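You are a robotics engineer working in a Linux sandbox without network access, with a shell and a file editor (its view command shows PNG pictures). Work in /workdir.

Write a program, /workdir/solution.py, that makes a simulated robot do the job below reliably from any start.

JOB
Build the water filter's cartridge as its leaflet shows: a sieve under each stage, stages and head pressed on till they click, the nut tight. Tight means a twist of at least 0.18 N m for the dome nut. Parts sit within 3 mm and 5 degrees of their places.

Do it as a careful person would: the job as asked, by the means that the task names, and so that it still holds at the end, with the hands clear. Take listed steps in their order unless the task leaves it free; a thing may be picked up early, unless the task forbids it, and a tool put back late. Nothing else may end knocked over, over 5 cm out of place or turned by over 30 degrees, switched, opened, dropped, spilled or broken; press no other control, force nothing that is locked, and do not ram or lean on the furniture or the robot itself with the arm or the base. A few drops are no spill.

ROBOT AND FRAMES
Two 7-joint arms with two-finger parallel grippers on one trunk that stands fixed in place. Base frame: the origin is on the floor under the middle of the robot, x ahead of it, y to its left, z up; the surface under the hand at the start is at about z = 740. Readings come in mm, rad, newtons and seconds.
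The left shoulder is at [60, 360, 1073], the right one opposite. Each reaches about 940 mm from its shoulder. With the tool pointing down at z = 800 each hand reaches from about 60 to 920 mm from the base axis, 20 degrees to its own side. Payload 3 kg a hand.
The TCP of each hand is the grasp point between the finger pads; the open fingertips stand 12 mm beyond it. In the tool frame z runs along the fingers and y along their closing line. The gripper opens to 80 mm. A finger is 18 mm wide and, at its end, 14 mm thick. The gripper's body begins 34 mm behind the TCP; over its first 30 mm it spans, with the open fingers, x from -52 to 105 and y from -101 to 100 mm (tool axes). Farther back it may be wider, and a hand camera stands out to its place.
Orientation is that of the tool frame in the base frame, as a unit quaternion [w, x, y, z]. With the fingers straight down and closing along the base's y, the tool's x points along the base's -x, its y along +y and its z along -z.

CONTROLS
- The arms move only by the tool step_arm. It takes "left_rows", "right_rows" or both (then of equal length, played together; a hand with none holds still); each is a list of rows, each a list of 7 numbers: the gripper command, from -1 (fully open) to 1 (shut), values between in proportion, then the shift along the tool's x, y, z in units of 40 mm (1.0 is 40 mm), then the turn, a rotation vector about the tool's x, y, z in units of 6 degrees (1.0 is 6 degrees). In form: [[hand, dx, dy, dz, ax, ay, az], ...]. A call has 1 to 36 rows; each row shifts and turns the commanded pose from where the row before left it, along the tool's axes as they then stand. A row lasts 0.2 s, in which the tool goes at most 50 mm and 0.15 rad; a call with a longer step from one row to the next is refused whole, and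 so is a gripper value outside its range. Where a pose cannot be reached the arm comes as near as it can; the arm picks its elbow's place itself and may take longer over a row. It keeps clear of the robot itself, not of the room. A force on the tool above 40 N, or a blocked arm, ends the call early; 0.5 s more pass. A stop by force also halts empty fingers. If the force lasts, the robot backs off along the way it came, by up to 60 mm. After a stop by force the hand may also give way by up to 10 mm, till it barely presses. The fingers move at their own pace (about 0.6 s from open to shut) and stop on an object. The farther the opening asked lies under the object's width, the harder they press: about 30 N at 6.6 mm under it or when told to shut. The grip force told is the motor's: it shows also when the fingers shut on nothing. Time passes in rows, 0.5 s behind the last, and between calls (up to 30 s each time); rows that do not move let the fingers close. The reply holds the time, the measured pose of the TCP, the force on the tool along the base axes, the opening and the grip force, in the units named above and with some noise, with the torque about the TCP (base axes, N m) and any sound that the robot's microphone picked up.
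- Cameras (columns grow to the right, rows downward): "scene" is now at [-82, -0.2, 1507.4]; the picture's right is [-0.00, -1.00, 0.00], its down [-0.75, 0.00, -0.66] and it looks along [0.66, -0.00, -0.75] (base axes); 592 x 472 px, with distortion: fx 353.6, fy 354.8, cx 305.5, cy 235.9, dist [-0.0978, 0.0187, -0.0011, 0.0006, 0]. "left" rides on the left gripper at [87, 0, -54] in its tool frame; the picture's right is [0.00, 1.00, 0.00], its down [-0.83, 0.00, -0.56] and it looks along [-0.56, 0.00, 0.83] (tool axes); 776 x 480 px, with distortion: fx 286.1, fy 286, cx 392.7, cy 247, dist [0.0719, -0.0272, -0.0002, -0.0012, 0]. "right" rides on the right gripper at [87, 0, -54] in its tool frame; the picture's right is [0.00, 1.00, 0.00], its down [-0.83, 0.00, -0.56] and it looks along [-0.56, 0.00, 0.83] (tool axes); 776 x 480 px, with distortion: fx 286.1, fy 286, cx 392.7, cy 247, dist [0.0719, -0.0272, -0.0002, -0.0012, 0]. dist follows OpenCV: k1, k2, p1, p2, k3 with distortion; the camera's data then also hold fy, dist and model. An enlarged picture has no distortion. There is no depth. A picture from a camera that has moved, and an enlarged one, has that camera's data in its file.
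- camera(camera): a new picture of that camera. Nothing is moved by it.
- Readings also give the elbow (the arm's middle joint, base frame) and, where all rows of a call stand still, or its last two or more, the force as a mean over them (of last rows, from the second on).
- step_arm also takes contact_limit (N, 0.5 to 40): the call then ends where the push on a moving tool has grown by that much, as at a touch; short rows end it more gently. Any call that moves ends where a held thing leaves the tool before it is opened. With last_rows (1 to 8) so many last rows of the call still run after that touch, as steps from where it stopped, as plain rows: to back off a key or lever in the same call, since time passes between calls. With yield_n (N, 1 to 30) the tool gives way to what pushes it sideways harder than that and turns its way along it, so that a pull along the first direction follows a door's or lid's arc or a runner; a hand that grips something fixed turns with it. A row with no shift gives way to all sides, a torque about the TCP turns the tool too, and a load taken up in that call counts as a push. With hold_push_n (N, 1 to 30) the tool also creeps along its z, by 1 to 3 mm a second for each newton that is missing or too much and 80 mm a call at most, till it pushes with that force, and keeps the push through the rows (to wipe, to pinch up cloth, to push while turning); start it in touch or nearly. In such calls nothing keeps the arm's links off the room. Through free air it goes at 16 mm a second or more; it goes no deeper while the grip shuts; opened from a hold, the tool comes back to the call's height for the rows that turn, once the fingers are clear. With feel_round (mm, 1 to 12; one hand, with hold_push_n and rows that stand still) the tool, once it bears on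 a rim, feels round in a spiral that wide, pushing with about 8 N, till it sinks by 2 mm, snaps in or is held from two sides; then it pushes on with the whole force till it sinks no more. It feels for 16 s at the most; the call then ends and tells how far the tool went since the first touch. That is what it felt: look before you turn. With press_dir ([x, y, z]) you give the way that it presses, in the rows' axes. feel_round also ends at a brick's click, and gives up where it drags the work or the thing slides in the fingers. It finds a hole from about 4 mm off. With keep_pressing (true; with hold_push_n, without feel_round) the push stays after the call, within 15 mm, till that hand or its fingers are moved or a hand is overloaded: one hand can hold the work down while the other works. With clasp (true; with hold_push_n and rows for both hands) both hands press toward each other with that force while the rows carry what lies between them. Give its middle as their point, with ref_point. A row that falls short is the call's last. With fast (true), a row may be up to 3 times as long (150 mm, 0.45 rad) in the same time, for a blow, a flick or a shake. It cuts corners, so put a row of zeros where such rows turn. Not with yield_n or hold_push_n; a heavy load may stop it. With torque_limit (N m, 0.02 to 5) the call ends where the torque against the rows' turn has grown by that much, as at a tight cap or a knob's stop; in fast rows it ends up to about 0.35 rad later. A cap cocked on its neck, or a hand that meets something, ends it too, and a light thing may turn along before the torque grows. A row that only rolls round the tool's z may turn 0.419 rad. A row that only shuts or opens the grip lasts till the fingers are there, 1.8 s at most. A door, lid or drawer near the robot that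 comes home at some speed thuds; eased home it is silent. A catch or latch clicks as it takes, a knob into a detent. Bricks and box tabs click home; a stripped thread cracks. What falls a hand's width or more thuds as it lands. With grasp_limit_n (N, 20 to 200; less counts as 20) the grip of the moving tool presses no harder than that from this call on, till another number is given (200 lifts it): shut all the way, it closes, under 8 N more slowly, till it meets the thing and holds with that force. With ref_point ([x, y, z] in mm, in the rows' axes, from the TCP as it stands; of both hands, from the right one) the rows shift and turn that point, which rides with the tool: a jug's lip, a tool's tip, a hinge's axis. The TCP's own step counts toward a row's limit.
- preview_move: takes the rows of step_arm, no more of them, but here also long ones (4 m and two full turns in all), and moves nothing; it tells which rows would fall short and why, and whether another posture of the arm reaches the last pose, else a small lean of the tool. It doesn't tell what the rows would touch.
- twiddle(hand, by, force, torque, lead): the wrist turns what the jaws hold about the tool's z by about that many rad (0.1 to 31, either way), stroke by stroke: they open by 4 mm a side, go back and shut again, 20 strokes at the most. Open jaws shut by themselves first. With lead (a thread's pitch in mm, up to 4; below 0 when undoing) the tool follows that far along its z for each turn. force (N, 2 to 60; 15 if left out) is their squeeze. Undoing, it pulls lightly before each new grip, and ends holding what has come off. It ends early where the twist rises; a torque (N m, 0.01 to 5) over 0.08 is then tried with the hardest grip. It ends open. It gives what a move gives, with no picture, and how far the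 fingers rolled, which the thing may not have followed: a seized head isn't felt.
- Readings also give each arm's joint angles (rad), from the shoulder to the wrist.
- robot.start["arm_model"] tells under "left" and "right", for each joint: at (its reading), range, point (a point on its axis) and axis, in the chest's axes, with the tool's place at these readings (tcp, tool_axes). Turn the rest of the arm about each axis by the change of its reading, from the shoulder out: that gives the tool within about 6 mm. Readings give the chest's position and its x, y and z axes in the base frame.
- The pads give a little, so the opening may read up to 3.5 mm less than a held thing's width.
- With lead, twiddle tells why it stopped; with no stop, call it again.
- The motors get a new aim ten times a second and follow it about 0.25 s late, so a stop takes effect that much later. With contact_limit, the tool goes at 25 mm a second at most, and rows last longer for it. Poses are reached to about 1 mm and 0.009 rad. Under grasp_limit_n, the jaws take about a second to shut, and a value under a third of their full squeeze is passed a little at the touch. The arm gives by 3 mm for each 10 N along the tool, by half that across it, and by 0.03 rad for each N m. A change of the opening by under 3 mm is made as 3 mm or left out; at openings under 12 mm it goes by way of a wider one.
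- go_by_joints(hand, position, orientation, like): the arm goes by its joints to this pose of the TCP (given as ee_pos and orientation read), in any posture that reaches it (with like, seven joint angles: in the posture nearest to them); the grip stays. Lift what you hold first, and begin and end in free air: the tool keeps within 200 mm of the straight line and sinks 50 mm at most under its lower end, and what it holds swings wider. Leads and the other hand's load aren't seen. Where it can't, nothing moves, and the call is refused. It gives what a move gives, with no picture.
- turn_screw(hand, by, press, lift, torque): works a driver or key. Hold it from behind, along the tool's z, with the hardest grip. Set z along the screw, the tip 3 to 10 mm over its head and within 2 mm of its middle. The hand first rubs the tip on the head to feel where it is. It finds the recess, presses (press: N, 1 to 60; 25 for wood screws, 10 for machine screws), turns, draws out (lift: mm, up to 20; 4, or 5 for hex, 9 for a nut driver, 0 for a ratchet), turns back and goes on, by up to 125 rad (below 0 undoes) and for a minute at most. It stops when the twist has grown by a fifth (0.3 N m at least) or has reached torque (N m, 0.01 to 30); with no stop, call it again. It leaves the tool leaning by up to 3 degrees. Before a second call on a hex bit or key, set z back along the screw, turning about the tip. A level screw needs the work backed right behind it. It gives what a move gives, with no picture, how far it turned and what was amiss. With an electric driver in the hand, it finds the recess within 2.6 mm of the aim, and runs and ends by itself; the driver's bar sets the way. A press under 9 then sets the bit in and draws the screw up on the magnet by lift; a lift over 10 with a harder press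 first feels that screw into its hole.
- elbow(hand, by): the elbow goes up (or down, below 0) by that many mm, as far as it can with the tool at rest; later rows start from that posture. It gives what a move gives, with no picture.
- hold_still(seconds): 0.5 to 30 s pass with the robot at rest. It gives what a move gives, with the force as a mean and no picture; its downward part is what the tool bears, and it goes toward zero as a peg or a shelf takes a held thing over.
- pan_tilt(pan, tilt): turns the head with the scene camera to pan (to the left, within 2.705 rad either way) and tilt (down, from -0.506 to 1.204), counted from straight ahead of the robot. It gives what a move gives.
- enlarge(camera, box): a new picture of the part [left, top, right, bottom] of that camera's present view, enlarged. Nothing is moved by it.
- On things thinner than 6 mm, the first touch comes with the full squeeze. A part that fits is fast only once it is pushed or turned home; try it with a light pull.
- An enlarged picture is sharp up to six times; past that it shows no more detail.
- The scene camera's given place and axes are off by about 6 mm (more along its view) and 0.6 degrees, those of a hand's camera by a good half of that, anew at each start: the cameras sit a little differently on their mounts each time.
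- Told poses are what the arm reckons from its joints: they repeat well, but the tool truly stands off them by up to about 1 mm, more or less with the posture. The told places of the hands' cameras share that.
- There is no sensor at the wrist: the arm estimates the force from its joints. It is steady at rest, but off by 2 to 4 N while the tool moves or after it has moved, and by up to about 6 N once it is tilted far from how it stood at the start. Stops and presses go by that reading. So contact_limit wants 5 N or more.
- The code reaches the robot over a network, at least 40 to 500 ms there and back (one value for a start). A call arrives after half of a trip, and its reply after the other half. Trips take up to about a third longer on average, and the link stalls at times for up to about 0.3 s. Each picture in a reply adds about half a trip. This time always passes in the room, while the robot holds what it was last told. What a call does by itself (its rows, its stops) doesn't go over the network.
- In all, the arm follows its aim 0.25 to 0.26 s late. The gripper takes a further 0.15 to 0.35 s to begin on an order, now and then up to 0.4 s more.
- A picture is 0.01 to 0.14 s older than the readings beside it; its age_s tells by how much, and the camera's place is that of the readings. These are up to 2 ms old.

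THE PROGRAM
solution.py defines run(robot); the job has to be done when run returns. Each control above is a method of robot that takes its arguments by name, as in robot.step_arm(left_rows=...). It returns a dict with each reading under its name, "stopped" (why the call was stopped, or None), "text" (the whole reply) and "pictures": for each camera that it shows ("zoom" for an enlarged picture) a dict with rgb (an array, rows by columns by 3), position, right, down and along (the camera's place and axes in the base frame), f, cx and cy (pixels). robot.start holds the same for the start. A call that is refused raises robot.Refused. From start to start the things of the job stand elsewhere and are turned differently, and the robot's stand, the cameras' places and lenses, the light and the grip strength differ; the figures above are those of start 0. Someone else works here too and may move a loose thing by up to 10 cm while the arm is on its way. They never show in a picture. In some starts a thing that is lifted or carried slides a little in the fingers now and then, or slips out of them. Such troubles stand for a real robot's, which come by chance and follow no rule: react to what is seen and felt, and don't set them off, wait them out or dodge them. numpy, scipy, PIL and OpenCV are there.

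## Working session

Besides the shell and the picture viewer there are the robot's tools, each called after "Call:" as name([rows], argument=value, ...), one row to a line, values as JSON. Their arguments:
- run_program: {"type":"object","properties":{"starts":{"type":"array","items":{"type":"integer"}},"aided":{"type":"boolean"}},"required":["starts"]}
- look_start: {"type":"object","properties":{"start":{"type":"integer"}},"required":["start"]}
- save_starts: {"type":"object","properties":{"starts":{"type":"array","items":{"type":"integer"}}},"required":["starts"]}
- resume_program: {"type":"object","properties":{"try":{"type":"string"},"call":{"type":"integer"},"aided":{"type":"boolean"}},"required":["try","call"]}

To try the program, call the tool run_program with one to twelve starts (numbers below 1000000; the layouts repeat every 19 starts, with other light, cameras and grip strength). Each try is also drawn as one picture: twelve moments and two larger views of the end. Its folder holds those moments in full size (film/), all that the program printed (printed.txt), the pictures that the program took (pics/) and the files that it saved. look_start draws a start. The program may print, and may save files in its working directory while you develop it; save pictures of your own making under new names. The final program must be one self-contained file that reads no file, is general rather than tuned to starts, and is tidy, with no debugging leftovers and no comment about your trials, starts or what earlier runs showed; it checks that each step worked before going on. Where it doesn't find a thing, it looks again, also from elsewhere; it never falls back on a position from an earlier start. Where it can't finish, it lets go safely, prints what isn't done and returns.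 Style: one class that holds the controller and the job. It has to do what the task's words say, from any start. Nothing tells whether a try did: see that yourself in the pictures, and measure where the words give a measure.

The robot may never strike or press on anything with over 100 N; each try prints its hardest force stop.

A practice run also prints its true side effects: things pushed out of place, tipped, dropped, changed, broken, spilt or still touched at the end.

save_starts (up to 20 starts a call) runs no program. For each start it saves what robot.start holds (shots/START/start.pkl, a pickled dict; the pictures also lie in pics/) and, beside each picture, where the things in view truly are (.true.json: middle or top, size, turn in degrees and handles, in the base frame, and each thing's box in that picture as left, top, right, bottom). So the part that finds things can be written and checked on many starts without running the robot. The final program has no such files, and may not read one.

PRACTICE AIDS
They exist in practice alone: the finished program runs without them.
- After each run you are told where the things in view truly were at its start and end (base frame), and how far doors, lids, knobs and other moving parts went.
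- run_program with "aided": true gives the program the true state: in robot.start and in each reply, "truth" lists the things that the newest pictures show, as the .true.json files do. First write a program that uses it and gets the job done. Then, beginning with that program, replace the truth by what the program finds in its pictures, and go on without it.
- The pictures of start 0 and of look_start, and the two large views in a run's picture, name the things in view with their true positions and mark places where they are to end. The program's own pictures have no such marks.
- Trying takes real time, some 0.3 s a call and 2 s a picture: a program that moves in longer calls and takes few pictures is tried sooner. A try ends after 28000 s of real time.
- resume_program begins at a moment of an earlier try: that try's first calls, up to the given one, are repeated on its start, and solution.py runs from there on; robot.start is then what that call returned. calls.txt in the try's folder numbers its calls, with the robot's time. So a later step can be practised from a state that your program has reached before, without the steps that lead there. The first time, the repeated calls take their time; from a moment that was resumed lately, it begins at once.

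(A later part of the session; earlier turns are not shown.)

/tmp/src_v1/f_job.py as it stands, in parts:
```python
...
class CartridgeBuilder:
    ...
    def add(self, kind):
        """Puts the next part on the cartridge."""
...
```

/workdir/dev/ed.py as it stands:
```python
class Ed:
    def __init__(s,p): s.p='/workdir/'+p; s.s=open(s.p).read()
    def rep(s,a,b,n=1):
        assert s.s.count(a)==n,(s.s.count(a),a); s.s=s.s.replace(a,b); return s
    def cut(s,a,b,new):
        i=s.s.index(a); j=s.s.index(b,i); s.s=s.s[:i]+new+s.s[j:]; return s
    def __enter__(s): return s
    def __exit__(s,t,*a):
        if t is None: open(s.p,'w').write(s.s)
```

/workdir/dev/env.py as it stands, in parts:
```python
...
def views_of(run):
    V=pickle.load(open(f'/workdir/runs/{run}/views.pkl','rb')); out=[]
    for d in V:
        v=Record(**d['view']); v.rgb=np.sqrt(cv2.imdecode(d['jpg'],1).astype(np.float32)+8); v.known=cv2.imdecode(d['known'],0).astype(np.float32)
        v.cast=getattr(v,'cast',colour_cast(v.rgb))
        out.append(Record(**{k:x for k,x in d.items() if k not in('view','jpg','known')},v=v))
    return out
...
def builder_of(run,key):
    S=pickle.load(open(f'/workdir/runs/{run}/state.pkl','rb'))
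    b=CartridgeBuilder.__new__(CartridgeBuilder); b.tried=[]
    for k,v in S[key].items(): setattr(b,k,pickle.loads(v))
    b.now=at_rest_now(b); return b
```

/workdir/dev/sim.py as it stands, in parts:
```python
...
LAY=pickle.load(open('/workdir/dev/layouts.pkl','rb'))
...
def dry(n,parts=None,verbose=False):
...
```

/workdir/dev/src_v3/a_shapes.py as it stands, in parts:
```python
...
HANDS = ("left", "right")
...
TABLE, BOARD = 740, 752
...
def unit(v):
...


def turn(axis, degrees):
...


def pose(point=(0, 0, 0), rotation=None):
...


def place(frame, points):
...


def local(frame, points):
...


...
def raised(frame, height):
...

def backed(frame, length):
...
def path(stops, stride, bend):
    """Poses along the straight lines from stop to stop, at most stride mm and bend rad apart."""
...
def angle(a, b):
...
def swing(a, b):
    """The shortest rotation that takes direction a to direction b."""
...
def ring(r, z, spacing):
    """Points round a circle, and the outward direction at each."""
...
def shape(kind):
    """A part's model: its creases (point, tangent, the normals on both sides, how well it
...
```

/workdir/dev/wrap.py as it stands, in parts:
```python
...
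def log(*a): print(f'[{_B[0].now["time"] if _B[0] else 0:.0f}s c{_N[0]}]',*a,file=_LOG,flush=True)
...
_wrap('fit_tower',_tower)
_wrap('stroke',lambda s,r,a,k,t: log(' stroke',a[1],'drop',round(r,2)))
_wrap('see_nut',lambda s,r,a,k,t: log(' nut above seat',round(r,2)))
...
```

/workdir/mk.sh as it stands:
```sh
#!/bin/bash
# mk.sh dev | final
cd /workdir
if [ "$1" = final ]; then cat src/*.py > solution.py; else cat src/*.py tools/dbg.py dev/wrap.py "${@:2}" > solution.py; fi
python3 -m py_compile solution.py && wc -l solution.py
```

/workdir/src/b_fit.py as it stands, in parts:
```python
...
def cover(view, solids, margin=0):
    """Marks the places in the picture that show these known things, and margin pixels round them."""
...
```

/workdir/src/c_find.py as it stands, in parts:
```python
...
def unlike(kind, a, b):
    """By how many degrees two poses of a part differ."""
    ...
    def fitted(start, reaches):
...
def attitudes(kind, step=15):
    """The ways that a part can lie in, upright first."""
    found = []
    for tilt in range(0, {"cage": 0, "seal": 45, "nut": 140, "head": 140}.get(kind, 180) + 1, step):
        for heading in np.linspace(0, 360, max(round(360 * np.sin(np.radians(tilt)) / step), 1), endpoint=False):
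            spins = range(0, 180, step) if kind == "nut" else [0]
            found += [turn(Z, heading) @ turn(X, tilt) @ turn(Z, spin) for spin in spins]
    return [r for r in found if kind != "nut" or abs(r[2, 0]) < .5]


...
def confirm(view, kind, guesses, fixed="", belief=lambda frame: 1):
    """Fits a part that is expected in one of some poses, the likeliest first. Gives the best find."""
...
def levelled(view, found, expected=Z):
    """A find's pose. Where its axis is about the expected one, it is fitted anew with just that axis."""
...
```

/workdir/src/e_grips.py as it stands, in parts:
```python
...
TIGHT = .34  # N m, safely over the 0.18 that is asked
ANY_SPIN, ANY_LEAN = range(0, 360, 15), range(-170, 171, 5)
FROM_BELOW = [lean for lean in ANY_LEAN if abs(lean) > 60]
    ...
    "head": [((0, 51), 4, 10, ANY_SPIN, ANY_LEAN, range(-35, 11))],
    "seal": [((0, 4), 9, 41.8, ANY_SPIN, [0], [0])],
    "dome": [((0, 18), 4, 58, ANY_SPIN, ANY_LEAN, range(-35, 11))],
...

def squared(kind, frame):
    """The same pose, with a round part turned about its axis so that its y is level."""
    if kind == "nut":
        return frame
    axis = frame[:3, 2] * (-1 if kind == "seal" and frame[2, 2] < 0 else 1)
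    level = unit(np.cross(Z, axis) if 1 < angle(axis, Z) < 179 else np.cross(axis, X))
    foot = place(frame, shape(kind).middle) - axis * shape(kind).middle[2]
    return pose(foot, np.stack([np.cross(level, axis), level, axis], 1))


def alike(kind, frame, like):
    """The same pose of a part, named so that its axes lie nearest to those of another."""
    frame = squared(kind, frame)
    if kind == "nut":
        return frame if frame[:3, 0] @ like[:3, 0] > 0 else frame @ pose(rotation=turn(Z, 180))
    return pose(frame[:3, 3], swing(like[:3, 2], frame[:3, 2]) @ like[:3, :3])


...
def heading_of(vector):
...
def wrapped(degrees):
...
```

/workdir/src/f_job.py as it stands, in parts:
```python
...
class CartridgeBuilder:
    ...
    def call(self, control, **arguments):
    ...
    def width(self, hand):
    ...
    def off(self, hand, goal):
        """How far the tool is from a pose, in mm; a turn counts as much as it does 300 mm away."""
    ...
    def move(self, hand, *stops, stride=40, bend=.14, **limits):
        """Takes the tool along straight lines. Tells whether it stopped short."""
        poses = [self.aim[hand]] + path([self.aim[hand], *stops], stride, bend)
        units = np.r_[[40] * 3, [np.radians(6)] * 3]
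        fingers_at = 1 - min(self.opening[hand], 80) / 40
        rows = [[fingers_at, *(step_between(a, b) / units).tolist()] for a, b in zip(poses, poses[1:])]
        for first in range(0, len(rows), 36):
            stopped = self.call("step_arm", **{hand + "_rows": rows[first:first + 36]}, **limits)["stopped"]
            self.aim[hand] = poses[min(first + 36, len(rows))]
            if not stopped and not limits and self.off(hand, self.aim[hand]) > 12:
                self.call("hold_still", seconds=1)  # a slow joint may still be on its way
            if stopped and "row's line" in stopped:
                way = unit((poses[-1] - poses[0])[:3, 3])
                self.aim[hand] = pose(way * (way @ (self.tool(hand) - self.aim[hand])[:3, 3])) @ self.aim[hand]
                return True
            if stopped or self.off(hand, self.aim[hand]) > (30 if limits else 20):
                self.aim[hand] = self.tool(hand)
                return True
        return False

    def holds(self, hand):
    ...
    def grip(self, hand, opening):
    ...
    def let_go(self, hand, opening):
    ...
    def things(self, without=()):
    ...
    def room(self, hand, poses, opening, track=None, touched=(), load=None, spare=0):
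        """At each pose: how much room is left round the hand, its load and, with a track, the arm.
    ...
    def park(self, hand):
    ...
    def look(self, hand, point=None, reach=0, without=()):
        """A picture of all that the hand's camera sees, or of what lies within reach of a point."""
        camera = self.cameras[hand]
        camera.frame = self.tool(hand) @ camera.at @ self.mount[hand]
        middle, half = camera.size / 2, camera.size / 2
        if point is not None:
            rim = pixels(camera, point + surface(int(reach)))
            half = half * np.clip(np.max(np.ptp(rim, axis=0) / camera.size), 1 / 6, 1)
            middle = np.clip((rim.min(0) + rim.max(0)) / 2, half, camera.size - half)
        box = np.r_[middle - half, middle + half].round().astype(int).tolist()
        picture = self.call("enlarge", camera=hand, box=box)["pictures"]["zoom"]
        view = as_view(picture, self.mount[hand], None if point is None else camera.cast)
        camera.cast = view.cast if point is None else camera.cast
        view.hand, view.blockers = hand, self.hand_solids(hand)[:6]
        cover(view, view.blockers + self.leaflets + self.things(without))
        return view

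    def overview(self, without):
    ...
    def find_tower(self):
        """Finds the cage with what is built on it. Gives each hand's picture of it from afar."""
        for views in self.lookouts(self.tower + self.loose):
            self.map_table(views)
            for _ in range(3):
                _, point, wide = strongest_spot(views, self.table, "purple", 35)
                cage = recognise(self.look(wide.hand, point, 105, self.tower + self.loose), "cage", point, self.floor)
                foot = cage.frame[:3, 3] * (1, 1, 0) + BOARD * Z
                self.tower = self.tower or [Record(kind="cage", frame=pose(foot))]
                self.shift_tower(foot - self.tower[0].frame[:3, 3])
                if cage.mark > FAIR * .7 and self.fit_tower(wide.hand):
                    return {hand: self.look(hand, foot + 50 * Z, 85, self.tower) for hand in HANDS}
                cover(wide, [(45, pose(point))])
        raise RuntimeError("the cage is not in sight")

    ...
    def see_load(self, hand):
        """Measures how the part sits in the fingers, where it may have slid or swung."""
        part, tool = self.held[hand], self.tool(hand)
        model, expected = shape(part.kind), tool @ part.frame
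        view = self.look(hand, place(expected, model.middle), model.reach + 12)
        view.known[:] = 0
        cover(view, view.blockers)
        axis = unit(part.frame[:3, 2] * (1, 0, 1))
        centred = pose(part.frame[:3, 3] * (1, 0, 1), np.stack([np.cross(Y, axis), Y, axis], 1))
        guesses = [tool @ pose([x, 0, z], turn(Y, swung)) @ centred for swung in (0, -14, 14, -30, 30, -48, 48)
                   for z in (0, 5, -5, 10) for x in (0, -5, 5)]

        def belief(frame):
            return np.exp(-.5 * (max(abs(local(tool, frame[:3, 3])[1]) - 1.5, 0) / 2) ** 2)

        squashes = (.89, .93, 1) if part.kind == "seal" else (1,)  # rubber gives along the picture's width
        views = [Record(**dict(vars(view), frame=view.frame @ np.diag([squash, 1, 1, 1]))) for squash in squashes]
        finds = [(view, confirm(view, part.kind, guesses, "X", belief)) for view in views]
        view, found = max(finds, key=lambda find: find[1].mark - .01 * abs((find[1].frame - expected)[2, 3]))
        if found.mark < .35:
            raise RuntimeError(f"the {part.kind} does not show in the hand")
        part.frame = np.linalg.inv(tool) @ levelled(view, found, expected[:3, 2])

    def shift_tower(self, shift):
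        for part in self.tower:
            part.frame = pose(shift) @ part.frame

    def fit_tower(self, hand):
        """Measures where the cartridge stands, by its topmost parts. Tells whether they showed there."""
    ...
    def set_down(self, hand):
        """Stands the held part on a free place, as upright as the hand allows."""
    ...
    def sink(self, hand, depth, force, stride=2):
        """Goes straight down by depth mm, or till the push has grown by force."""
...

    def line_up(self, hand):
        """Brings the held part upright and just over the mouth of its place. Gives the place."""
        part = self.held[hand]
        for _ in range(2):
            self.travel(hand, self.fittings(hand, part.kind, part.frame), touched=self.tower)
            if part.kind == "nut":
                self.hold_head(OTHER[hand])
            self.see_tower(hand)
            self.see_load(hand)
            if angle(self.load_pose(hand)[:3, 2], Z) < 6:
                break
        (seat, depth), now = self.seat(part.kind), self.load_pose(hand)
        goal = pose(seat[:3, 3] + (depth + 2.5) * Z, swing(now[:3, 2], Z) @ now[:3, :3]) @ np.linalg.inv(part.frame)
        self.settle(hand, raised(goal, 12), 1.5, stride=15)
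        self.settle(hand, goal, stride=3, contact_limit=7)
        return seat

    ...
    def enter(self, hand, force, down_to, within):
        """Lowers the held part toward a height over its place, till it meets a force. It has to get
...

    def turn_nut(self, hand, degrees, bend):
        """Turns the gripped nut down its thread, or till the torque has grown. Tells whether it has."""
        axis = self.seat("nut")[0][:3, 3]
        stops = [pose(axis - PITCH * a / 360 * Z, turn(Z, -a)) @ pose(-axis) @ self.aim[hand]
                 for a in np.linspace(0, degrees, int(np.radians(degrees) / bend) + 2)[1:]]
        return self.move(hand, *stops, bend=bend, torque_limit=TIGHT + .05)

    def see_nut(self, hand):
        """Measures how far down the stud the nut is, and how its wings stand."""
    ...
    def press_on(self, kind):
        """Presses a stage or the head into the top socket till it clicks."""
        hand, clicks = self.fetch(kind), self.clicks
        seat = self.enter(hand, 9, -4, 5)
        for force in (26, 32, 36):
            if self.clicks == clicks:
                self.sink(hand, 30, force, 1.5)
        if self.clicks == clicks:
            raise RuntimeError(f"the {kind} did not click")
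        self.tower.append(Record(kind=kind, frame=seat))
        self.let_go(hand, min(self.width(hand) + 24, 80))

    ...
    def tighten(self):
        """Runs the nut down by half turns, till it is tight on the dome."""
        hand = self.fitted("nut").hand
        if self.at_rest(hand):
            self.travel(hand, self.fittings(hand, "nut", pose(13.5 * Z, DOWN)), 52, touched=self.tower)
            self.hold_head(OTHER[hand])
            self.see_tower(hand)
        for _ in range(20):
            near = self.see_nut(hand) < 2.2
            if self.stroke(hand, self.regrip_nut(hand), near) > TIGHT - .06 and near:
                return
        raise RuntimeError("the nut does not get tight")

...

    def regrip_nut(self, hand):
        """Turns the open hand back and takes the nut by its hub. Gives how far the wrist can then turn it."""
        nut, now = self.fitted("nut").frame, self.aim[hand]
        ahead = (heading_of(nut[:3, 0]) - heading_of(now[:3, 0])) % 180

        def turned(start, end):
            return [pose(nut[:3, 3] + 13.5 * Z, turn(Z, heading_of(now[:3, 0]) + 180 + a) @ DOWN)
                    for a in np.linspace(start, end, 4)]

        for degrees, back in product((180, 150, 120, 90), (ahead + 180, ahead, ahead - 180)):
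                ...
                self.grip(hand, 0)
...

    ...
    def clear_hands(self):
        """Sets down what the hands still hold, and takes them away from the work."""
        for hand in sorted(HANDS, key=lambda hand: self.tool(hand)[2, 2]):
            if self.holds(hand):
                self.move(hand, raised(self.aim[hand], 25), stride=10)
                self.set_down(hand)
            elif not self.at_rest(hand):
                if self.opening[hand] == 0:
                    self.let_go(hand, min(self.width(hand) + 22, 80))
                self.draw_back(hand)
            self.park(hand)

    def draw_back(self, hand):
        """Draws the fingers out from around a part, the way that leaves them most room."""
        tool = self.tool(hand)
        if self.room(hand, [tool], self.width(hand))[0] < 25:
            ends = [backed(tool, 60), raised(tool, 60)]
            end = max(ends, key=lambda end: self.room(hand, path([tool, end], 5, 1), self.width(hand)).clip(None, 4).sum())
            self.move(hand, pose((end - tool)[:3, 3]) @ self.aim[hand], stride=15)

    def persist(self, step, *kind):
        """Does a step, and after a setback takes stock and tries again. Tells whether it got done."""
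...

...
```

View /tmp/a.png

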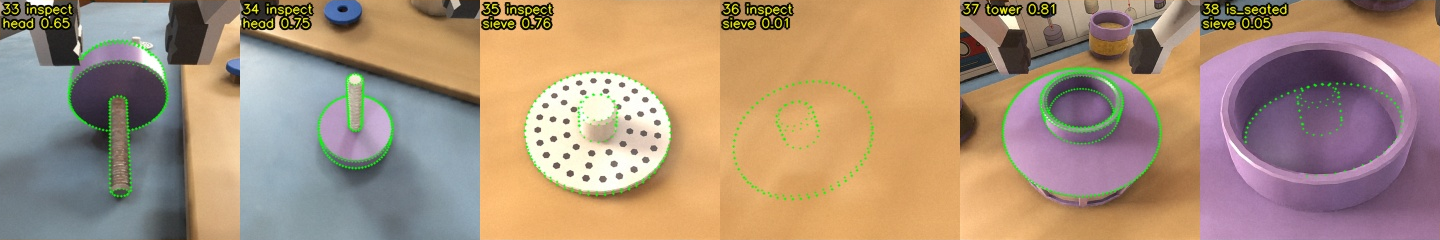

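```bash
cd /workdir && cat > dev/t_trq.py <<'E'
import re,glob
for d in sorted(glob.glob('runs/02[45]_*')):
    out=[];cur=None
    for l in open(d+'/log.txt'):
        if 'nut above seat' in l: cur=[float(l.split()[-1]),'']
        elif cur and 'torque_limit' in l: cur[1]+='S' if 'grew' in l else '.'
        elif cur and ' stroke ' in l:
            if 'S' in cur[1]: out.append(f'{cur[0]:.1f}:{cur[1][:26]}:{l.split()[-1]}')
            cur=None
    print(d[-2:],' '.join(out[:5]))
E
python3 dev/t_trq.py; sed -n 486,489p runs/025_start62/calls.txt | cut -c1-300
```

```text
38 
40 
43 
46 
51 
56 
57 0.4:SS.....:0.4
58 
60 -2.2:S....:0.2 -0.0:S..SSSSSSSSSSSSSSSSSSSSSSS:0.05 -0.3:S....:0.31
61 0.8:S.........................:0.02 0.5:SSSSSSSS..:0.54
62 0.3:S.....:0.26 0.0:SSSSSSSSSSSSSSSSSSSSSSSSSS:0.07 -0.8:SSSSSSSSSSSSSSSSSSSSSSSSSS:0.08 -1.9:S.:0.26 0.5:SSSSSSSSSSSSSSSSSSSSSSSSSS:-0.01
63 
64 -0.1:SSSSSSSSSSSSS.:0.46
65 0.5:S..:0.24 -0.5:SS.....:0.28 -1.1:S...:0.32
66 0.8:S..................:0.03 0.8:SSSSSS.:0.37
67 0.2:SSSSSSSSS.:0.42
68 
70 
486 922.6 s step_arm
487 923.7 s step_arm
488 924.8 s step_arm
489 925.9 s step_arm
```

```bash
cd /workdir && cp -r src dev/src_v4 && cat > /tmp/e.py <<'E'
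exec(open('/workdir/dev/ed.py').read())
with Ed('src/f_job.py') as e:
    e.rep('''            if not stopped and not limits and self.off(hand, self.aim[hand]) > 12:
                self.call("hold_still", seconds=1)  # a slow joint may still be on its way
''','''            if "left the tool" in stopped if stopped else not limits and self.off(hand, self.aim[hand]) > 12:
                self.call("hold_still", seconds=1)  # the fingers or a slow joint may still be on their way
''')
    e.rep('''        cover(view, view.blockers + self.leaflets + self.things(without))
        return view
''','''        cover(view, view.blockers)
        if point is None or point[2] < BOARD + 48:  # the cartridge stands out from all other things
            cover(view, self.leaflets + self.things(without))
        return view
''')
    e.cut('        view.known[:] = 0\n','    def shift_tower','''        axis = unit(part.frame[:3, 2] * (1, 0, 1))
        centred = pose(part.frame[:3, 3] * (1, 0, 1), np.stack([np.cross(Y, axis), Y, axis], 1))
        spins = (0, -12, 12, -24, 24) if part.kind == "nut" else (0,)
        guesses = [tool @ pose([x, 0, z], turn(Y, swung)) @ centred @ pose(rotation=turn(Z, spin))
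                   for swung, z, x, spin in product((0, -14, 14, -30, 30, -48, 48), (0, 5, -5, 10), (0, -5, 5), spins)]

        def belief(frame):
            return np.exp(-.5 * (max(abs(local(tool, frame[:3, 3])[1]) - 1.5, 0) / 2) ** 2)

        if part.kind == "seal":  # the rubber is squeezed along the picture's width
            view.frame = view.frame @ np.diag([.89, 1, 1, 1])
        found = confirm(view, part.kind, guesses, "X", belief)
        if found.mark < .35:
            raise RuntimeError(f"the {part.kind} does not show in the hand")
        frame = levelled(view, found, expected[:3, 2])
        slid, sight = (frame - expected)[:3, 3], unit((frame - view.frame)[:3, 3])
        if model.reach < 24 and np.linalg.norm(np.cross(slid, sight)) < 1.6 and abs(slid @ sight) < 5:
            frame = pose(-(slid @ sight) * sight) @ frame  # a small, squeezed part's size tells its distance badly
        part.frame = np.linalg.inv(tool) @ frame

''')
    e.rep('''    def line_up(self, hand):
        """Brings the held part upright and just over the mouth of its place. Gives the place."""''','''    def line_up(self, hand, shift):
        """Brings the held part upright and just over the mouth of its place, but for a shift. Gives the place."""''')
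    e.rep('''        goal = pose(seat[:3, 3] + (depth + 2.5) * Z, swing(now[:3, 2], Z) @ now[:3, :3]) @ np.linalg.inv(part.frame)
''','''        upright = pose(seat[:3, 3] + shift + (depth + 2.5) * Z, swing(now[:3, 2], Z) @ now[:3, :3])
        goal = upright @ np.linalg.inv(part.frame)
''')
    e.rep('''        for _ in range(3):
            seat, over = self.line_up(hand), self.aim[hand]''','''        for shift in SHIFTS:
            seat, over = self.line_up(hand, shift), self.aim[hand]''')
    e.rep('''        for _ in range(3):
            self.line_up(hand)
            self.sink(hand, 6.5, 6, 1)''','''        for shift in SHIFTS:
            self.line_up(hand, shift)
            self.sink(hand, 6.5, 14, 1)''')
    e.rep('seat = self.enter(hand, 9, -4, 5)','seat = self.enter(hand, 13, -4, 5)')
    e.rep('''    def turn_nut(self, hand, degrees, bend):
        """Turns the gripped nut down its thread, or till the torque has grown. Tells whether it has."""''','''    def turn_nut(self, hand, degrees, bend, limit=TIGHT + .05):
        """Turns the gripped nut down its thread, or till the torque has grown by a limit. Tells whether it has."""''')
    e.rep('torque_limit=TIGHT + .05)\n\n    def see_nut','torque_limit=limit)\n\n    def see_nut')
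    e.cut('        for _ in range(20):\n            near','    def regrip_nut','''        times_tight = 0
        for _ in range(24):
            near = self.see_nut(hand) < 2.2
            times_tight += self.stroke(hand, self.regrip_nut(hand), near) and near
            if times_tight == 2:
                return
        raise RuntimeError("the nut does not get tight")

    def stroke(self, hand, degrees, gently):
        """Turns the nut so far or till it resists, and lets go. Tells whether it withstood the torque for tight."""
        slack, end, stalls = self.twist(hand), heading_of(self.tool(hand)[:3, 0]) - degrees, 0
        self.turn_nut(hand, degrees, .12 if gently else .3)
        for _ in range(36):
            to_go = wrapped(heading_of(self.tool(hand)[:3, 0]) - end - 90) + 90
            if to_go < 5 or stalls == 3 or self.twist(hand) - slack > TIGHT:
                break
            stalls += self.turn_nut(hand, 5 if gently else to_go, .2, TIGHT + .25)
        self.fitted("nut").frame[:3, :3] = turn(Z, heading_of(self.tool(hand)[:3, 0]))
        twist = self.twist(hand)
        self.grip(hand, 52)
        return stalls == 3 or twist - self.twist(hand) > TIGHT - .1

''')
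    e.rep('"""Runs the nut down by half turns, till it is tight on the dome."""','"""Runs the nut down by half turns, till it has twice felt tight on the dome."""')
    e.cut('        for hand in sorted(HANDS, key=lambda hand: self.tool(hand)[2, 2]):','    def persist','''        for hand in sorted(HANDS, key=lambda hand: self.tool(hand)[2, 2]):
            if self.opening[hand] == 0 and not self.holds(hand):
                self.let_go(hand, min(self.width(hand) + 22, 80))
            self.draw_back(hand)
        for hand in sorted(HANDS, key=lambda hand: (self.holds(hand), self.tool(hand)[2, 2])):
            if self.holds(hand):
                self.set_down(hand)
            self.park(hand)

    def draw_back(self, hand):
        """Draws the hand away from what is close by, the way that leaves it most room."""
        tool, opening, load = self.tool(hand), self.width(hand), self.held[hand]
        if self.room(hand, [tool], opening, load=load)[0] < 25:
            end = max(backed(tool, 60), raised(tool, 60),
                      key=lambda end: self.room(hand, path([tool, end], 5, 1), opening, load=load).clip(None, 4).sum())
            self.move(hand, pose((end - tool)[:3, 3]) @ self.aim[hand], stride=12)

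''')
with Ed('src/e_grips.py') as e:
    e.rep('"seal": [((0, 4), 9, 41.8, ANY_SPIN, [0], [0])],','"seal": [((0, 4), 9, 41.8, ANY_SPIN, [0], [0]), ((0, 2.5), 4, 41.8, ANY_SPIN, ANY_LEAN, [])],')
    e.rep('def squared(kind, frame):\n    """The same pose, with a round part turned about its axis so that its y is level."""','def squared(kind, frame, up=Z):\n    """The same pose, with a round part turned about its axis so that its y is level, and the seal face up."""')
    e.rep('kind == "seal" and frame[2, 2] < 0','kind == "seal" and frame[:3, 2] @ up < 0')
    e.rep('    frame = squared(kind, frame)\n    if kind == "nut":','    frame = squared(kind, frame, like[:3, 2])\n    if kind == "nut":')
    e.rep('''ANY_SPIN, ANY_LEAN =''','''SHIFTS = [0 * X, 0 * X, *ring(.8, 0, 1)[0][::5]]  # by which a part is tried on its place, one after another
ANY_SPIN, ANY_LEAN =''')
with Ed('src/c_find.py') as e:
    e.rep('"seal": 45','"seal": 90')
with Ed('dev/wrap.py') as e:
    e.rep("log(' stroke',a[1],'drop',round(r,2))","log(' stroke',a[1],'tight',r)")
E
python3 /tmp/e.py && sed -i 's/SHIFTS = \[0 \* X, 0 \* X, \*ring(.8, 0, 1)\[0\]\[::5\]\]/SHIFTS = [0 * X, 0 * X, .8 * X, .7 * Y - .4 * X, -.7 * Y - .4 * X]/; s/  # by which a part is tried on its place, one after another/  # where a part is tried, in turn/' src/e_grips.py && ./mk.sh dev && cat dev/sim.py | head -150
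```

```text
1818 solution.py
# kinematic dry run of the whole job: sim.py [layouts] ; env SHAKE=n moves parts at random
exec(open('/workdir/dev/env.py').read())
import os
from copy import deepcopy
cv2.setNumThreads(1)
LAY=pickle.load(open('/workdir/dev/layouts.pkl','rb'))
class Fake:
    class Refused(Exception): pass
    def __init__(s,n): s.start=pickle.load(open(f'/workdir/shots/{n}/start.pkl','rb'))
class Dry(CartridgeBuilder):
    def set(s,h,j):
        T=forward(s.arms[h],j)[0]; x,y,z,w=Rotation.from_matrix(T[:3,:3]).as_quat()
        s.now=dict(s.now,**{h+'_ee_pos':T[:3,3],h+'_orientation':[w,x,y,z],h+'_joint angles':j})
    def call(s,control,**k):
        assert control=='go_by_joints'; s.set(k['hand'],np.array(k['like'])); s.note('gbj')
    def note(s,t):
        if t=='gbj': s.gbj+=1; return
        s.notes.append(t)
        if len(s.notes)>s.budget or ('no hand' in t and s.notes.count(t)>1): raise TimeoutError
    def move(s,h,*stops,stride=40,bend=.14,**lim):
        if len(stops)==1 and stride==1.5 and not lim: return False
        poses=path([s.aim[h],*stops],25,.14); arm=s.arms[h]
        tr=follow(arm,s.joints(h),poses)
        if not tr: s.note(f'!short({[x.name for x in __import__("traceback").extract_stack()][-3]})'); return True
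        s.set(h,tr[-1]); s.aim[h]=poses[-1]; s.rows+=len(poses)
        s.now[h+'_grip_width']=s.opening[h] or s.shut[h]
        return False
    def grip(s,h,o):
        if o==0: s.shut[h]=s.next_width
        super().grip(h,o)
    def plan(s,part,resorts=RESORTS):
        t=time.time(); p=super().plan(part,resorts); s.last=p; s.took=time.time()-t
        if p: s.next_width=p.grip.width if part.kind!='seal' else 34
        return p
    def hold_head(s,h): s.next_width=57; super().hold_head(h); s.next_width=19
    def sink(s,h,depth,force,stride=2):
        if s.held[h]: depth=min(depth,s.above(h,s.seat(s.held[h].kind)[0])); s.clicks+=force>25
        else: depth=min(depth,s.aim[h][2,3]-s.seat('seal')[0][2,3]-15)
        s.move(h,raised(s.aim[h],-depth))
    def inspect(s,h,part,slack=0):
        cam=s.cameras[h]; cam.frame=s.tool(h)@cam.at; m=place(part.frame,shape(part.kind).middle); at=pixels(cam,m)
        if not(np.all(at>20) and np.all(at<cam.size-20)): s.note('!unseen')
        hull=place(part.frame,shape(part.kind).hull); gap=np.min(hull[:,2]-s.floor(hull))
        if part.kind!='seal' and gap>.5: part.frame=raised(part.frame,-gap)
    def set_down(s,h):
        part=s.held[h]; s.drop=None; super().set_down(h); F=s.drop
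        if angle(F[:3,2],Z)>{'nut':46,'head':50,'sieve':78}.get(part.kind,45):
            tilt={'nut':124,'head':113,'sieve':150}.get(part.kind,90); ax=unit(np.cross(Z,F[:3,2])); m=place(F,shape(part.kind).middle)
            R=turn(ax,tilt-angle(F[:3,2],Z))@F[:3,:3]; F=pose(m-R@shape(part.kind).middle,R); hull=place(F,shape(part.kind).hull)
            part.frame=raised(F,-np.min(hull[:,2]-s.floor(hull))); s.note('lies')
    def let_go(s,h,o):
        if s.held[h]: s.drop=s.load_pose(h)
        super().let_go(h,o)
    def see_load(s,h): pass
    def fit_tower(s,h): s.tower_lost=False; return True
    def is_seated(s,h,k): return True
    def overview(s,w): return []
    def drop_gone(s,v): pass
    def survey(s,n):
        for k,F in s.parts:
            if k in s.missing() and not any(p.frame is F for p in s.loose): s.loose.append(Record(kind=k,frame=F))
        for h in HANDS: s.park(h)
    def pick(s,part,resorts=RESORTS):
        F=part.frame; p=super().pick(part,resorts); s.parts=[q for q in s.parts if q[1] is not F]; slope=angle(p.tool[:3,2],-Z)
        if p.tilt is not None or slope>32 or p.how['spare']<0 or s.took>4 or s.verbose:
            s.note(f"{'*'*(resorts is ASIDE)}{part.kind.split()[0]}:{p.hand[0]} w{p.grip.width:.0f} o{p.grip.opening:.0f} lean{p.grip.lean} sl{slope:.0f} tilt{p.tilt}{' sp-'*(p.how['spare']<0)} {s.took:.0f}s")
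        return p
    def see_nut(s,h):
        nut=s.fitted('nut'); s.left-=.75; nut.frame[2,3]=s.seat('nut')[0][2,3]+max(s.left,0); return max(s.left,0)
    def twist(s,h): return .4*(s.left<=0 and s.opening[h]==0)
    def get_bearings(s):
        s.table=np.array([[330,-760],[1000,-760],[1000,760],[330,760]],np.float32)[:,None]
        s.board=(((-142,-342,-12),(142,342,0)),s.B); s.leaflets=[(((0,-260,-5),(60,260,305)),l) for l in s.L]
        s.tower=[Record(kind='cage',frame=pose(s.B[:3,3]))]; s.tower_lost=False
        for _ in s.lookouts([]): pass
        for h in HANDS:
            s.park(OTHER[h]); top=place(s.tower[0].frame,55*Z); b=s.bearing(h,top)
            for heading,seen in ((-70,(20,-80,135)),(0,(0,0,105)),(70,(20,80,135))):
                s.travel(h,([pose(top,turn(Z,b)@turn(Y,l)@turn(Z,heading)@DOWN)@pose(np.negative(seen))] for l in(0,-15,-30,-45)),80)
        s.park(HANDS[-1]); next(s.lookouts([])); s.survey(ORDER); s.stands=[(SEAL_STAND,pose(p.frame[:3,3],s.B[:3,:3])) for p in s.loose if p.kind=='seal']
    def persist(s,step,*kind):
        s.budget=len(s.notes)+12
        t=time.time(); r=super().persist(step,*kind)
        if time.time()-t>25: s.note(f'slow {kind} {time.time()-t:.0f}')
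        return r
    def check_top(s,kind):
        if kind=='seal' and s.pushed: return super().check_top(kind)
        return False
    def push_down(s,h): super().push_down(h); s.pushed=True
def dry(n,parts=None,verbose=False):
    b=Dry(Fake(n)); b.parts,b.B,b.L=deepcopy(LAY[n]); b.parts=[p for p in (parts or b.parts) if p[0]!='cage']
    b.now=dict(b.now,stopped=None); b.notes=[]; b.rows=0; b.shut={}; b.used={}; b.left=8; b.verbose=verbose; b.pushed=False
    for h in HANDS: b.set(h,b.joints(h)); b.aim[h]=b.tool(h)
    global print
    old=print; print=lambda *a: b.note('['+' '.join(map(str,a))[:70]+']')
    t=time.time()
    b.gbj=0
    try: b.build()
    except TimeoutError: b.notes.append('GAVE UP')
    finally: print=old
    notes=b.notes
    global LAST; LAST=b
    print(n,f'{time.time()-t:.0f}s rows {b.rows} gbj {b.gbj}',' | '.join(notes).replace('[The cartridge is built.]','OK'),flush=True); return b
if __name__=='__main__':
    for n in sys.argv[1:]: dry(int(n))
```

```bash
cd /workdir && cat > dev/t_see2.py <<'E'
exec(open('/workdir/dev/env.py').read())
import os
cv2.setNumThreads(1)
for d in sorted(glob.glob('runs/02[45]_*'))[int(sys.argv[1])::2]:
    run=os.path.basename(d); S=pickle.load(open(d+'/state.pkl','rb')); b=builder_of(run,max(S))
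    V=pickle.load(open(d+'/views.pkl','rb')); out=[]; seen=set(); marks=[]
    for r in V:
        if r['tag'] not in('see_load','see_nut','check_top') or r['call'] in seen: continue
        if r['tag']=='see_load' and r['kind'] not in('nut','seal'): continue
        seen.add(r['call']); v=Record(**r['view']); v.rgb=np.sqrt(cv2.imdecode(r['jpg'],1).astype(np.float32)+8); v.known=np.zeros(v.rgb.shape[:2],np.float32)
        h=v.hand; v.frame=v.told@b.mount[h]; cover(v,v.blockers); T=v.told@np.linalg.inv(b.cameras[h].at)
        b.look=lambda *a,**k: v; b.tool=lambda h: T
        if r['tag']=='see_load':
            F=np.linalg.inv(T)@r['guess']; b.held[h]=Record(kind=r['kind'],frame=F.copy()); t=time.time()
            try: b.see_load(h); G=b.held[h].frame; out.append(f"{r['kind']} {F[:3,3].round(1)}->{G[:3,3].round(1)} t{angle(G[:3,2],-Z):.0f} {time.time()-t:.0f}s")
            except RuntimeError as e: out.append(str(e))
        elif r['tag']=='see_nut':
            g=r['guess']; gs=[pose(g[:3,3]+(z+.5)*Z,turn(Z,lag)@g[:3,:3]) for z in(-.5,-2.5,1.5) for lag in sorted(range(-72,97,12),key=abs)]
            f=confirm(v,'nut',gs,'xXY'); marks.append(f"{f.mark*100:.0f}/{unlike('nut',f.frame,g):.0f}")
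    print(run[-2:],' | '.join(out).replace('  ',' '),'\n    ',' '.join(marks),flush=True)
E
(OMP_NUM_THREADS=1 python3 dev/t_see2.py 0 > /tmp/o0 2>&1 & OMP_NUM_THREADS=1 python3 dev/t_see2.py 1 > /tmp/o1 2>&1; wait); cat /tmp/o0 /tmp/o1
```

```text
38  
     
43 seal [ 0.1 -0.1 13.2]->[-0.3 -0.6 12.7] t0 0s | nut [-1.5 0. 13.2]->[-1.1 -0.4 13.7] t0 0s 
     70/22 73/1 73/1 81/1 72/1 80/0 71/0 78/0 70/0 79/2 72/0 79/1 70/0 80/2 72/1 79/0
51  
     
57 seal [-1.  0.4 13. ]->[-1.4 0.2 12.5] t0 0s | nut [-0.6 0.1 13.8]->[-0.7 -0.2 13.7] t1 0s 
     58/2 58/1 58/0 58/0 52/33 73/35 56/1 58/0 51/23 69/24 61/1 69/0 62/9 71/9
60 seal [ 0.9 0.1 12. ]->[ 2.1 -1.5 10.7] t0 0s | nut [ 1.  0. 14.6]->[ 1.1 -0.9 14.6] t0 0s 
     77/2 76/1 73/1 75/1 56/5 78/2 64/1 70/15 66/36 71/36 75/7 77/19 65/38 72/37
62 seal [-0.3 -0.3 11.9]->[-0.6 0.4 11.5] t0 0s | nut [-0.4 -0.3 14.7]->[-1.  0.4 13.8] t0 0s 
     77/0 66/28 81/31 72/1 67/31 76/32 73/0 65/30 77/30 73/0 69/30 76/30 73/1 61/25 70/23 71/24 71/25 41/26 66/34 69/24 68/25 39/8 38/19 78/25 59/34 32/45
64 seal [-0.7 0.2 13.4]->[-0.8 0.5 13.4] t0 0s | nut [-0.3 0.1 15.1]->[-0.2 0.3 15.2] t0 0s 
     71/0 69/0 71/0 71/0 69/1 68/0 70/1 69/0 68/1 65/22
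66 seal [-0.5 -0.1 12.9]->[-0.6 0.2 12.7] t0 0s | nut [ 1. -0.2 13.7]->[ 0.6 -0.2 13.3] t0 0s 
     68/8 69/0 69/0 69/0 70/0 71/0 70/0 70/0 68/0 62/22 75/22
68 seal [-0.3 0.1 12.3]->[-0.4 -0.3 12.2] t0 0s 
     
40 seal [-0.3 0.2 12.9]->[-0.4 -0.3 12.8] t0 0s | nut [-1.  0. 13.1]->[-0.9 -0.5 13.2] t1 0s | nut [-1.8 -0.3 13.5]->[-1.9 -0.4 13.4] t1 0s 
     59/1 61/1 61/0 60/1 61/0 60/0 61/1 59/0 58/0 57/23
46 seal [-0.8 0. 11.4]->[-1.1 0. 11. ] t0 0s | nut [ 0.6 0.1 12.8]->[ 0.4 0. 12.6] t0 0s 
     53/18 74/1 74/0 73/0 73/0 73/0 73/0 73/0
56 seal [-0.6 -0.1 13. ]->[-0.9 -0.1 12.6] t0 0s | nut [ 0.8 -0.3 14.2]->[ 0.8 -0.2 14.3] t0 0s 
     69/16 75/2 73/0 73/0 73/0 72/0 73/0 72/0 74/0 76/9
58 seal [ 0.3 -0.1 12.7]->[ 0.1 0.3 12.4] t0 0s | nut [-0.7 0.4 13.7]->[-0.8 0.3 13.5] t0 0s 
     68/25 70/0 79/0 67/0 77/0 70/0 77/0 71/0 77/0 70/0 76/0 67/1 77/1 69/0 75/0 68/1
61 seal [ 0.4 -0.2 12.6]->[ 0.  1. 12.1] t0 0s | nut [-0.6 -0. 14.1]->[-0.6 1.1 14.1] t0 0s | nut [-0.8 0.5 13.8]->[-0.7 1. 13.9] t0 0s 
     77/1 74/0 73/0 72/0 72/0 71/0 69/0 72/0 72/0 68/21
63 seal [ 1.2 0.3 13. ]->[-1.7 -0.1 13. ] t1 0s | nut [ 0.2 -0.1 13.7]->[ 0.3 -0.4 13.8] t0 0s | nut [-0.4 0.4 14.2]->[-0.1 -0.8 14.6] t4 0s | nut [ 0.1 0.2 15.4]->[-0.4 -0.3 14.9] t4 0s 
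     
65 seal [-0.1 0.1 12.3]->[ 0.3 -0.4 12.7] t0 0s | nut [ 0.1 0.2 14.5]->[-0. -0. 14.4] t0 0s 
     75/0 74/0 75/0 74/0 72/0 73/0 73/0 73/0 73/0 69/21 69/30 68/38 68/38
67 seal [ 0.8 -0.2 12.8]->[ 0.2 -0.1 12.1] t0 0s | seal [-1.7 0.1 14.1]->[-2. -0.1 13.8] t1 0s | nut [-0.2 -0.1 13.1]->[-0.3 0. 13. ] t0 0s 
     71/11 74/0 76/1 74/1 74/1 71/0 73/1 74/1 73/0 72/13
70 seal [-0.9 -0.5 12.9]->[-1.1 -0.2 12.6] t0 0s | nut [ 0.6 0. 13.1]->[ 0.3 -0. 12.7] t0 0s 
     72/5 72/22 82/22 78/0 82/0 77/0 80/0 78/0 81/0 79/1 81/1 78/0 78/0 76/0 78/0 77/0 67/33
```

```bash
cd /workdir && cat > /tmp/e.py <<'E'
exec(open('/workdir/dev/ed.py').read())
with Ed('src/f_job.py') as e:
    e.cut('        frame = levelled(view, found, expected[:3, 2])\n','    def shift_tower','''        frame = np.linalg.inv(tool) @ levelled(view, found, expected[:3, 2])
        slid, sight = (frame - part.frame)[:3, 3], unit((frame - self.cameras[hand].at)[:3, 3])
        if model.reach < 24 and abs(np.cross(slid, sight)[1]) < 2 and abs(slid @ sight) < 5:
            frame = pose(-(slid @ sight) * sight) @ frame  # a small, squeezed part's size tells its distance badly
        part.frame = frame

''')
E
python3 /tmp/e.py; cat dev/shake.py; cat > dev/t_edge.py <<'E'
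import sys; sys.argv=sys.argv[:1]
exec(open('/workdir/dev/sim.py').read())
print({k:round(shape(k).reach,1) for k in('nut','seal','sieve')})
for n,(x,y,hd) in ((11,(733,218,30)),(6,(560,-100,100)),(8,(500,-60,0))):
    P=[p for p in deepcopy(LAY[n][0]) if p[0]!='seal']
    F=pose([x,y,0],turn(Z,hd)@turn(X,90.5)); B=LAY[n][1]; l=local(B,F[:3,3]); F[2,3]=20.9+(752 if abs(l[0])<140 else 740)
    dry(n,P+[('seal',F)])
E
OMP_NUM_THREADS=1 python3 dev/t_edge.py
```

```text
__name__='x'
exec(open('/workdir/dev/sim.py').read())
def shaken(seed):
    n=seed%19; rng=np.random.default_rng(seed); parts,B,L=deepcopy(LAY[n]); moved=[]
    floor=lambda p:np.where((abs(local(B,p)[...,0])<140)&(abs(local(B,p)[...,1])<340),752.,740.)
    for i in rng.permutation(len(parts))[:5]:
        k,F=parts[i]
        if k=='cage': continue
        for _ in range(50):
            m=place(F,shape(k).middle)+turn(Z,rng.uniform(0,360))@X*rng.uniform(30,100)
            tilt={'nut':124,'head':113,'sieve':154,'seal':0}.get(k,rng.choice([90,90,90,180])) if rng.random()<.4 else 0
            R=turn(Z,rng.uniform(0,360))@turn(X,tilt); G=pose(m-R@shape(k).middle,R); P=place(G,shape(k).hull)
            if np.ptp(floor(P))>0: continue
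            G=raised(G,-np.min(P[:,2]-floor(P))); P=place(G,shape(k).hull)
            if clearance([q for j,q in enumerate(parts) if j!=i]+[(((0,-230,-5),(60,230,305)),l) for l in L],P[None])[0]>8 and P[:,0].min()>350:
                parts[i]=(k,G); moved.append(f'{k.split()[0]}{tilt}'); break
    return n,parts,moved
if sys.argv[0].endswith('shake.py'):
  for seed in map(int,sys.argv[1:]):
    n,parts,moved=shaken(seed); print(seed,*moved,end=': '); b=dry(n,parts)
    if b.notes[-1]=='GAVE UP': pickle.dump(([(p.kind,p.frame) for p in b.tower+b.loose]+b.parts,b.B,b.L),open(f'/tmp/fail{seed}.pkl','wb'))
{'nut': np.float64(21.9), 'seal': np.float64(21.0), 'sieve': np.float64(24.4)}
11 24s rows 2229 gbj 10 *seal:l w42 o64 lean85 sl4 tilt30 1s | *dome:r w58 o80 lean-5 sl5 tilt0 0s | nut:r w4 o12 lean0 sl17 tilt0 sp- 1s | OK
6 30s rows 2218 gbj 7 *sieve:l w11 o19 lean0 sl0 tilt0 0s | *seal:r w42 o64 lean-35 sl54 tilt10 3s | *dome:r w58 o80 lean0 sl0 tilt0 0s | OK
8 27s rows 2180 gbj 8 *zeolite:l w58 o80 lean-5 sl5 tilt0 0s | *seal:r w42 o64 lean-35 sl54 tilt10 3s | OK
```

```bash
cd /workdir && ./mk.sh dev
```

```text
1818 solution.py
```

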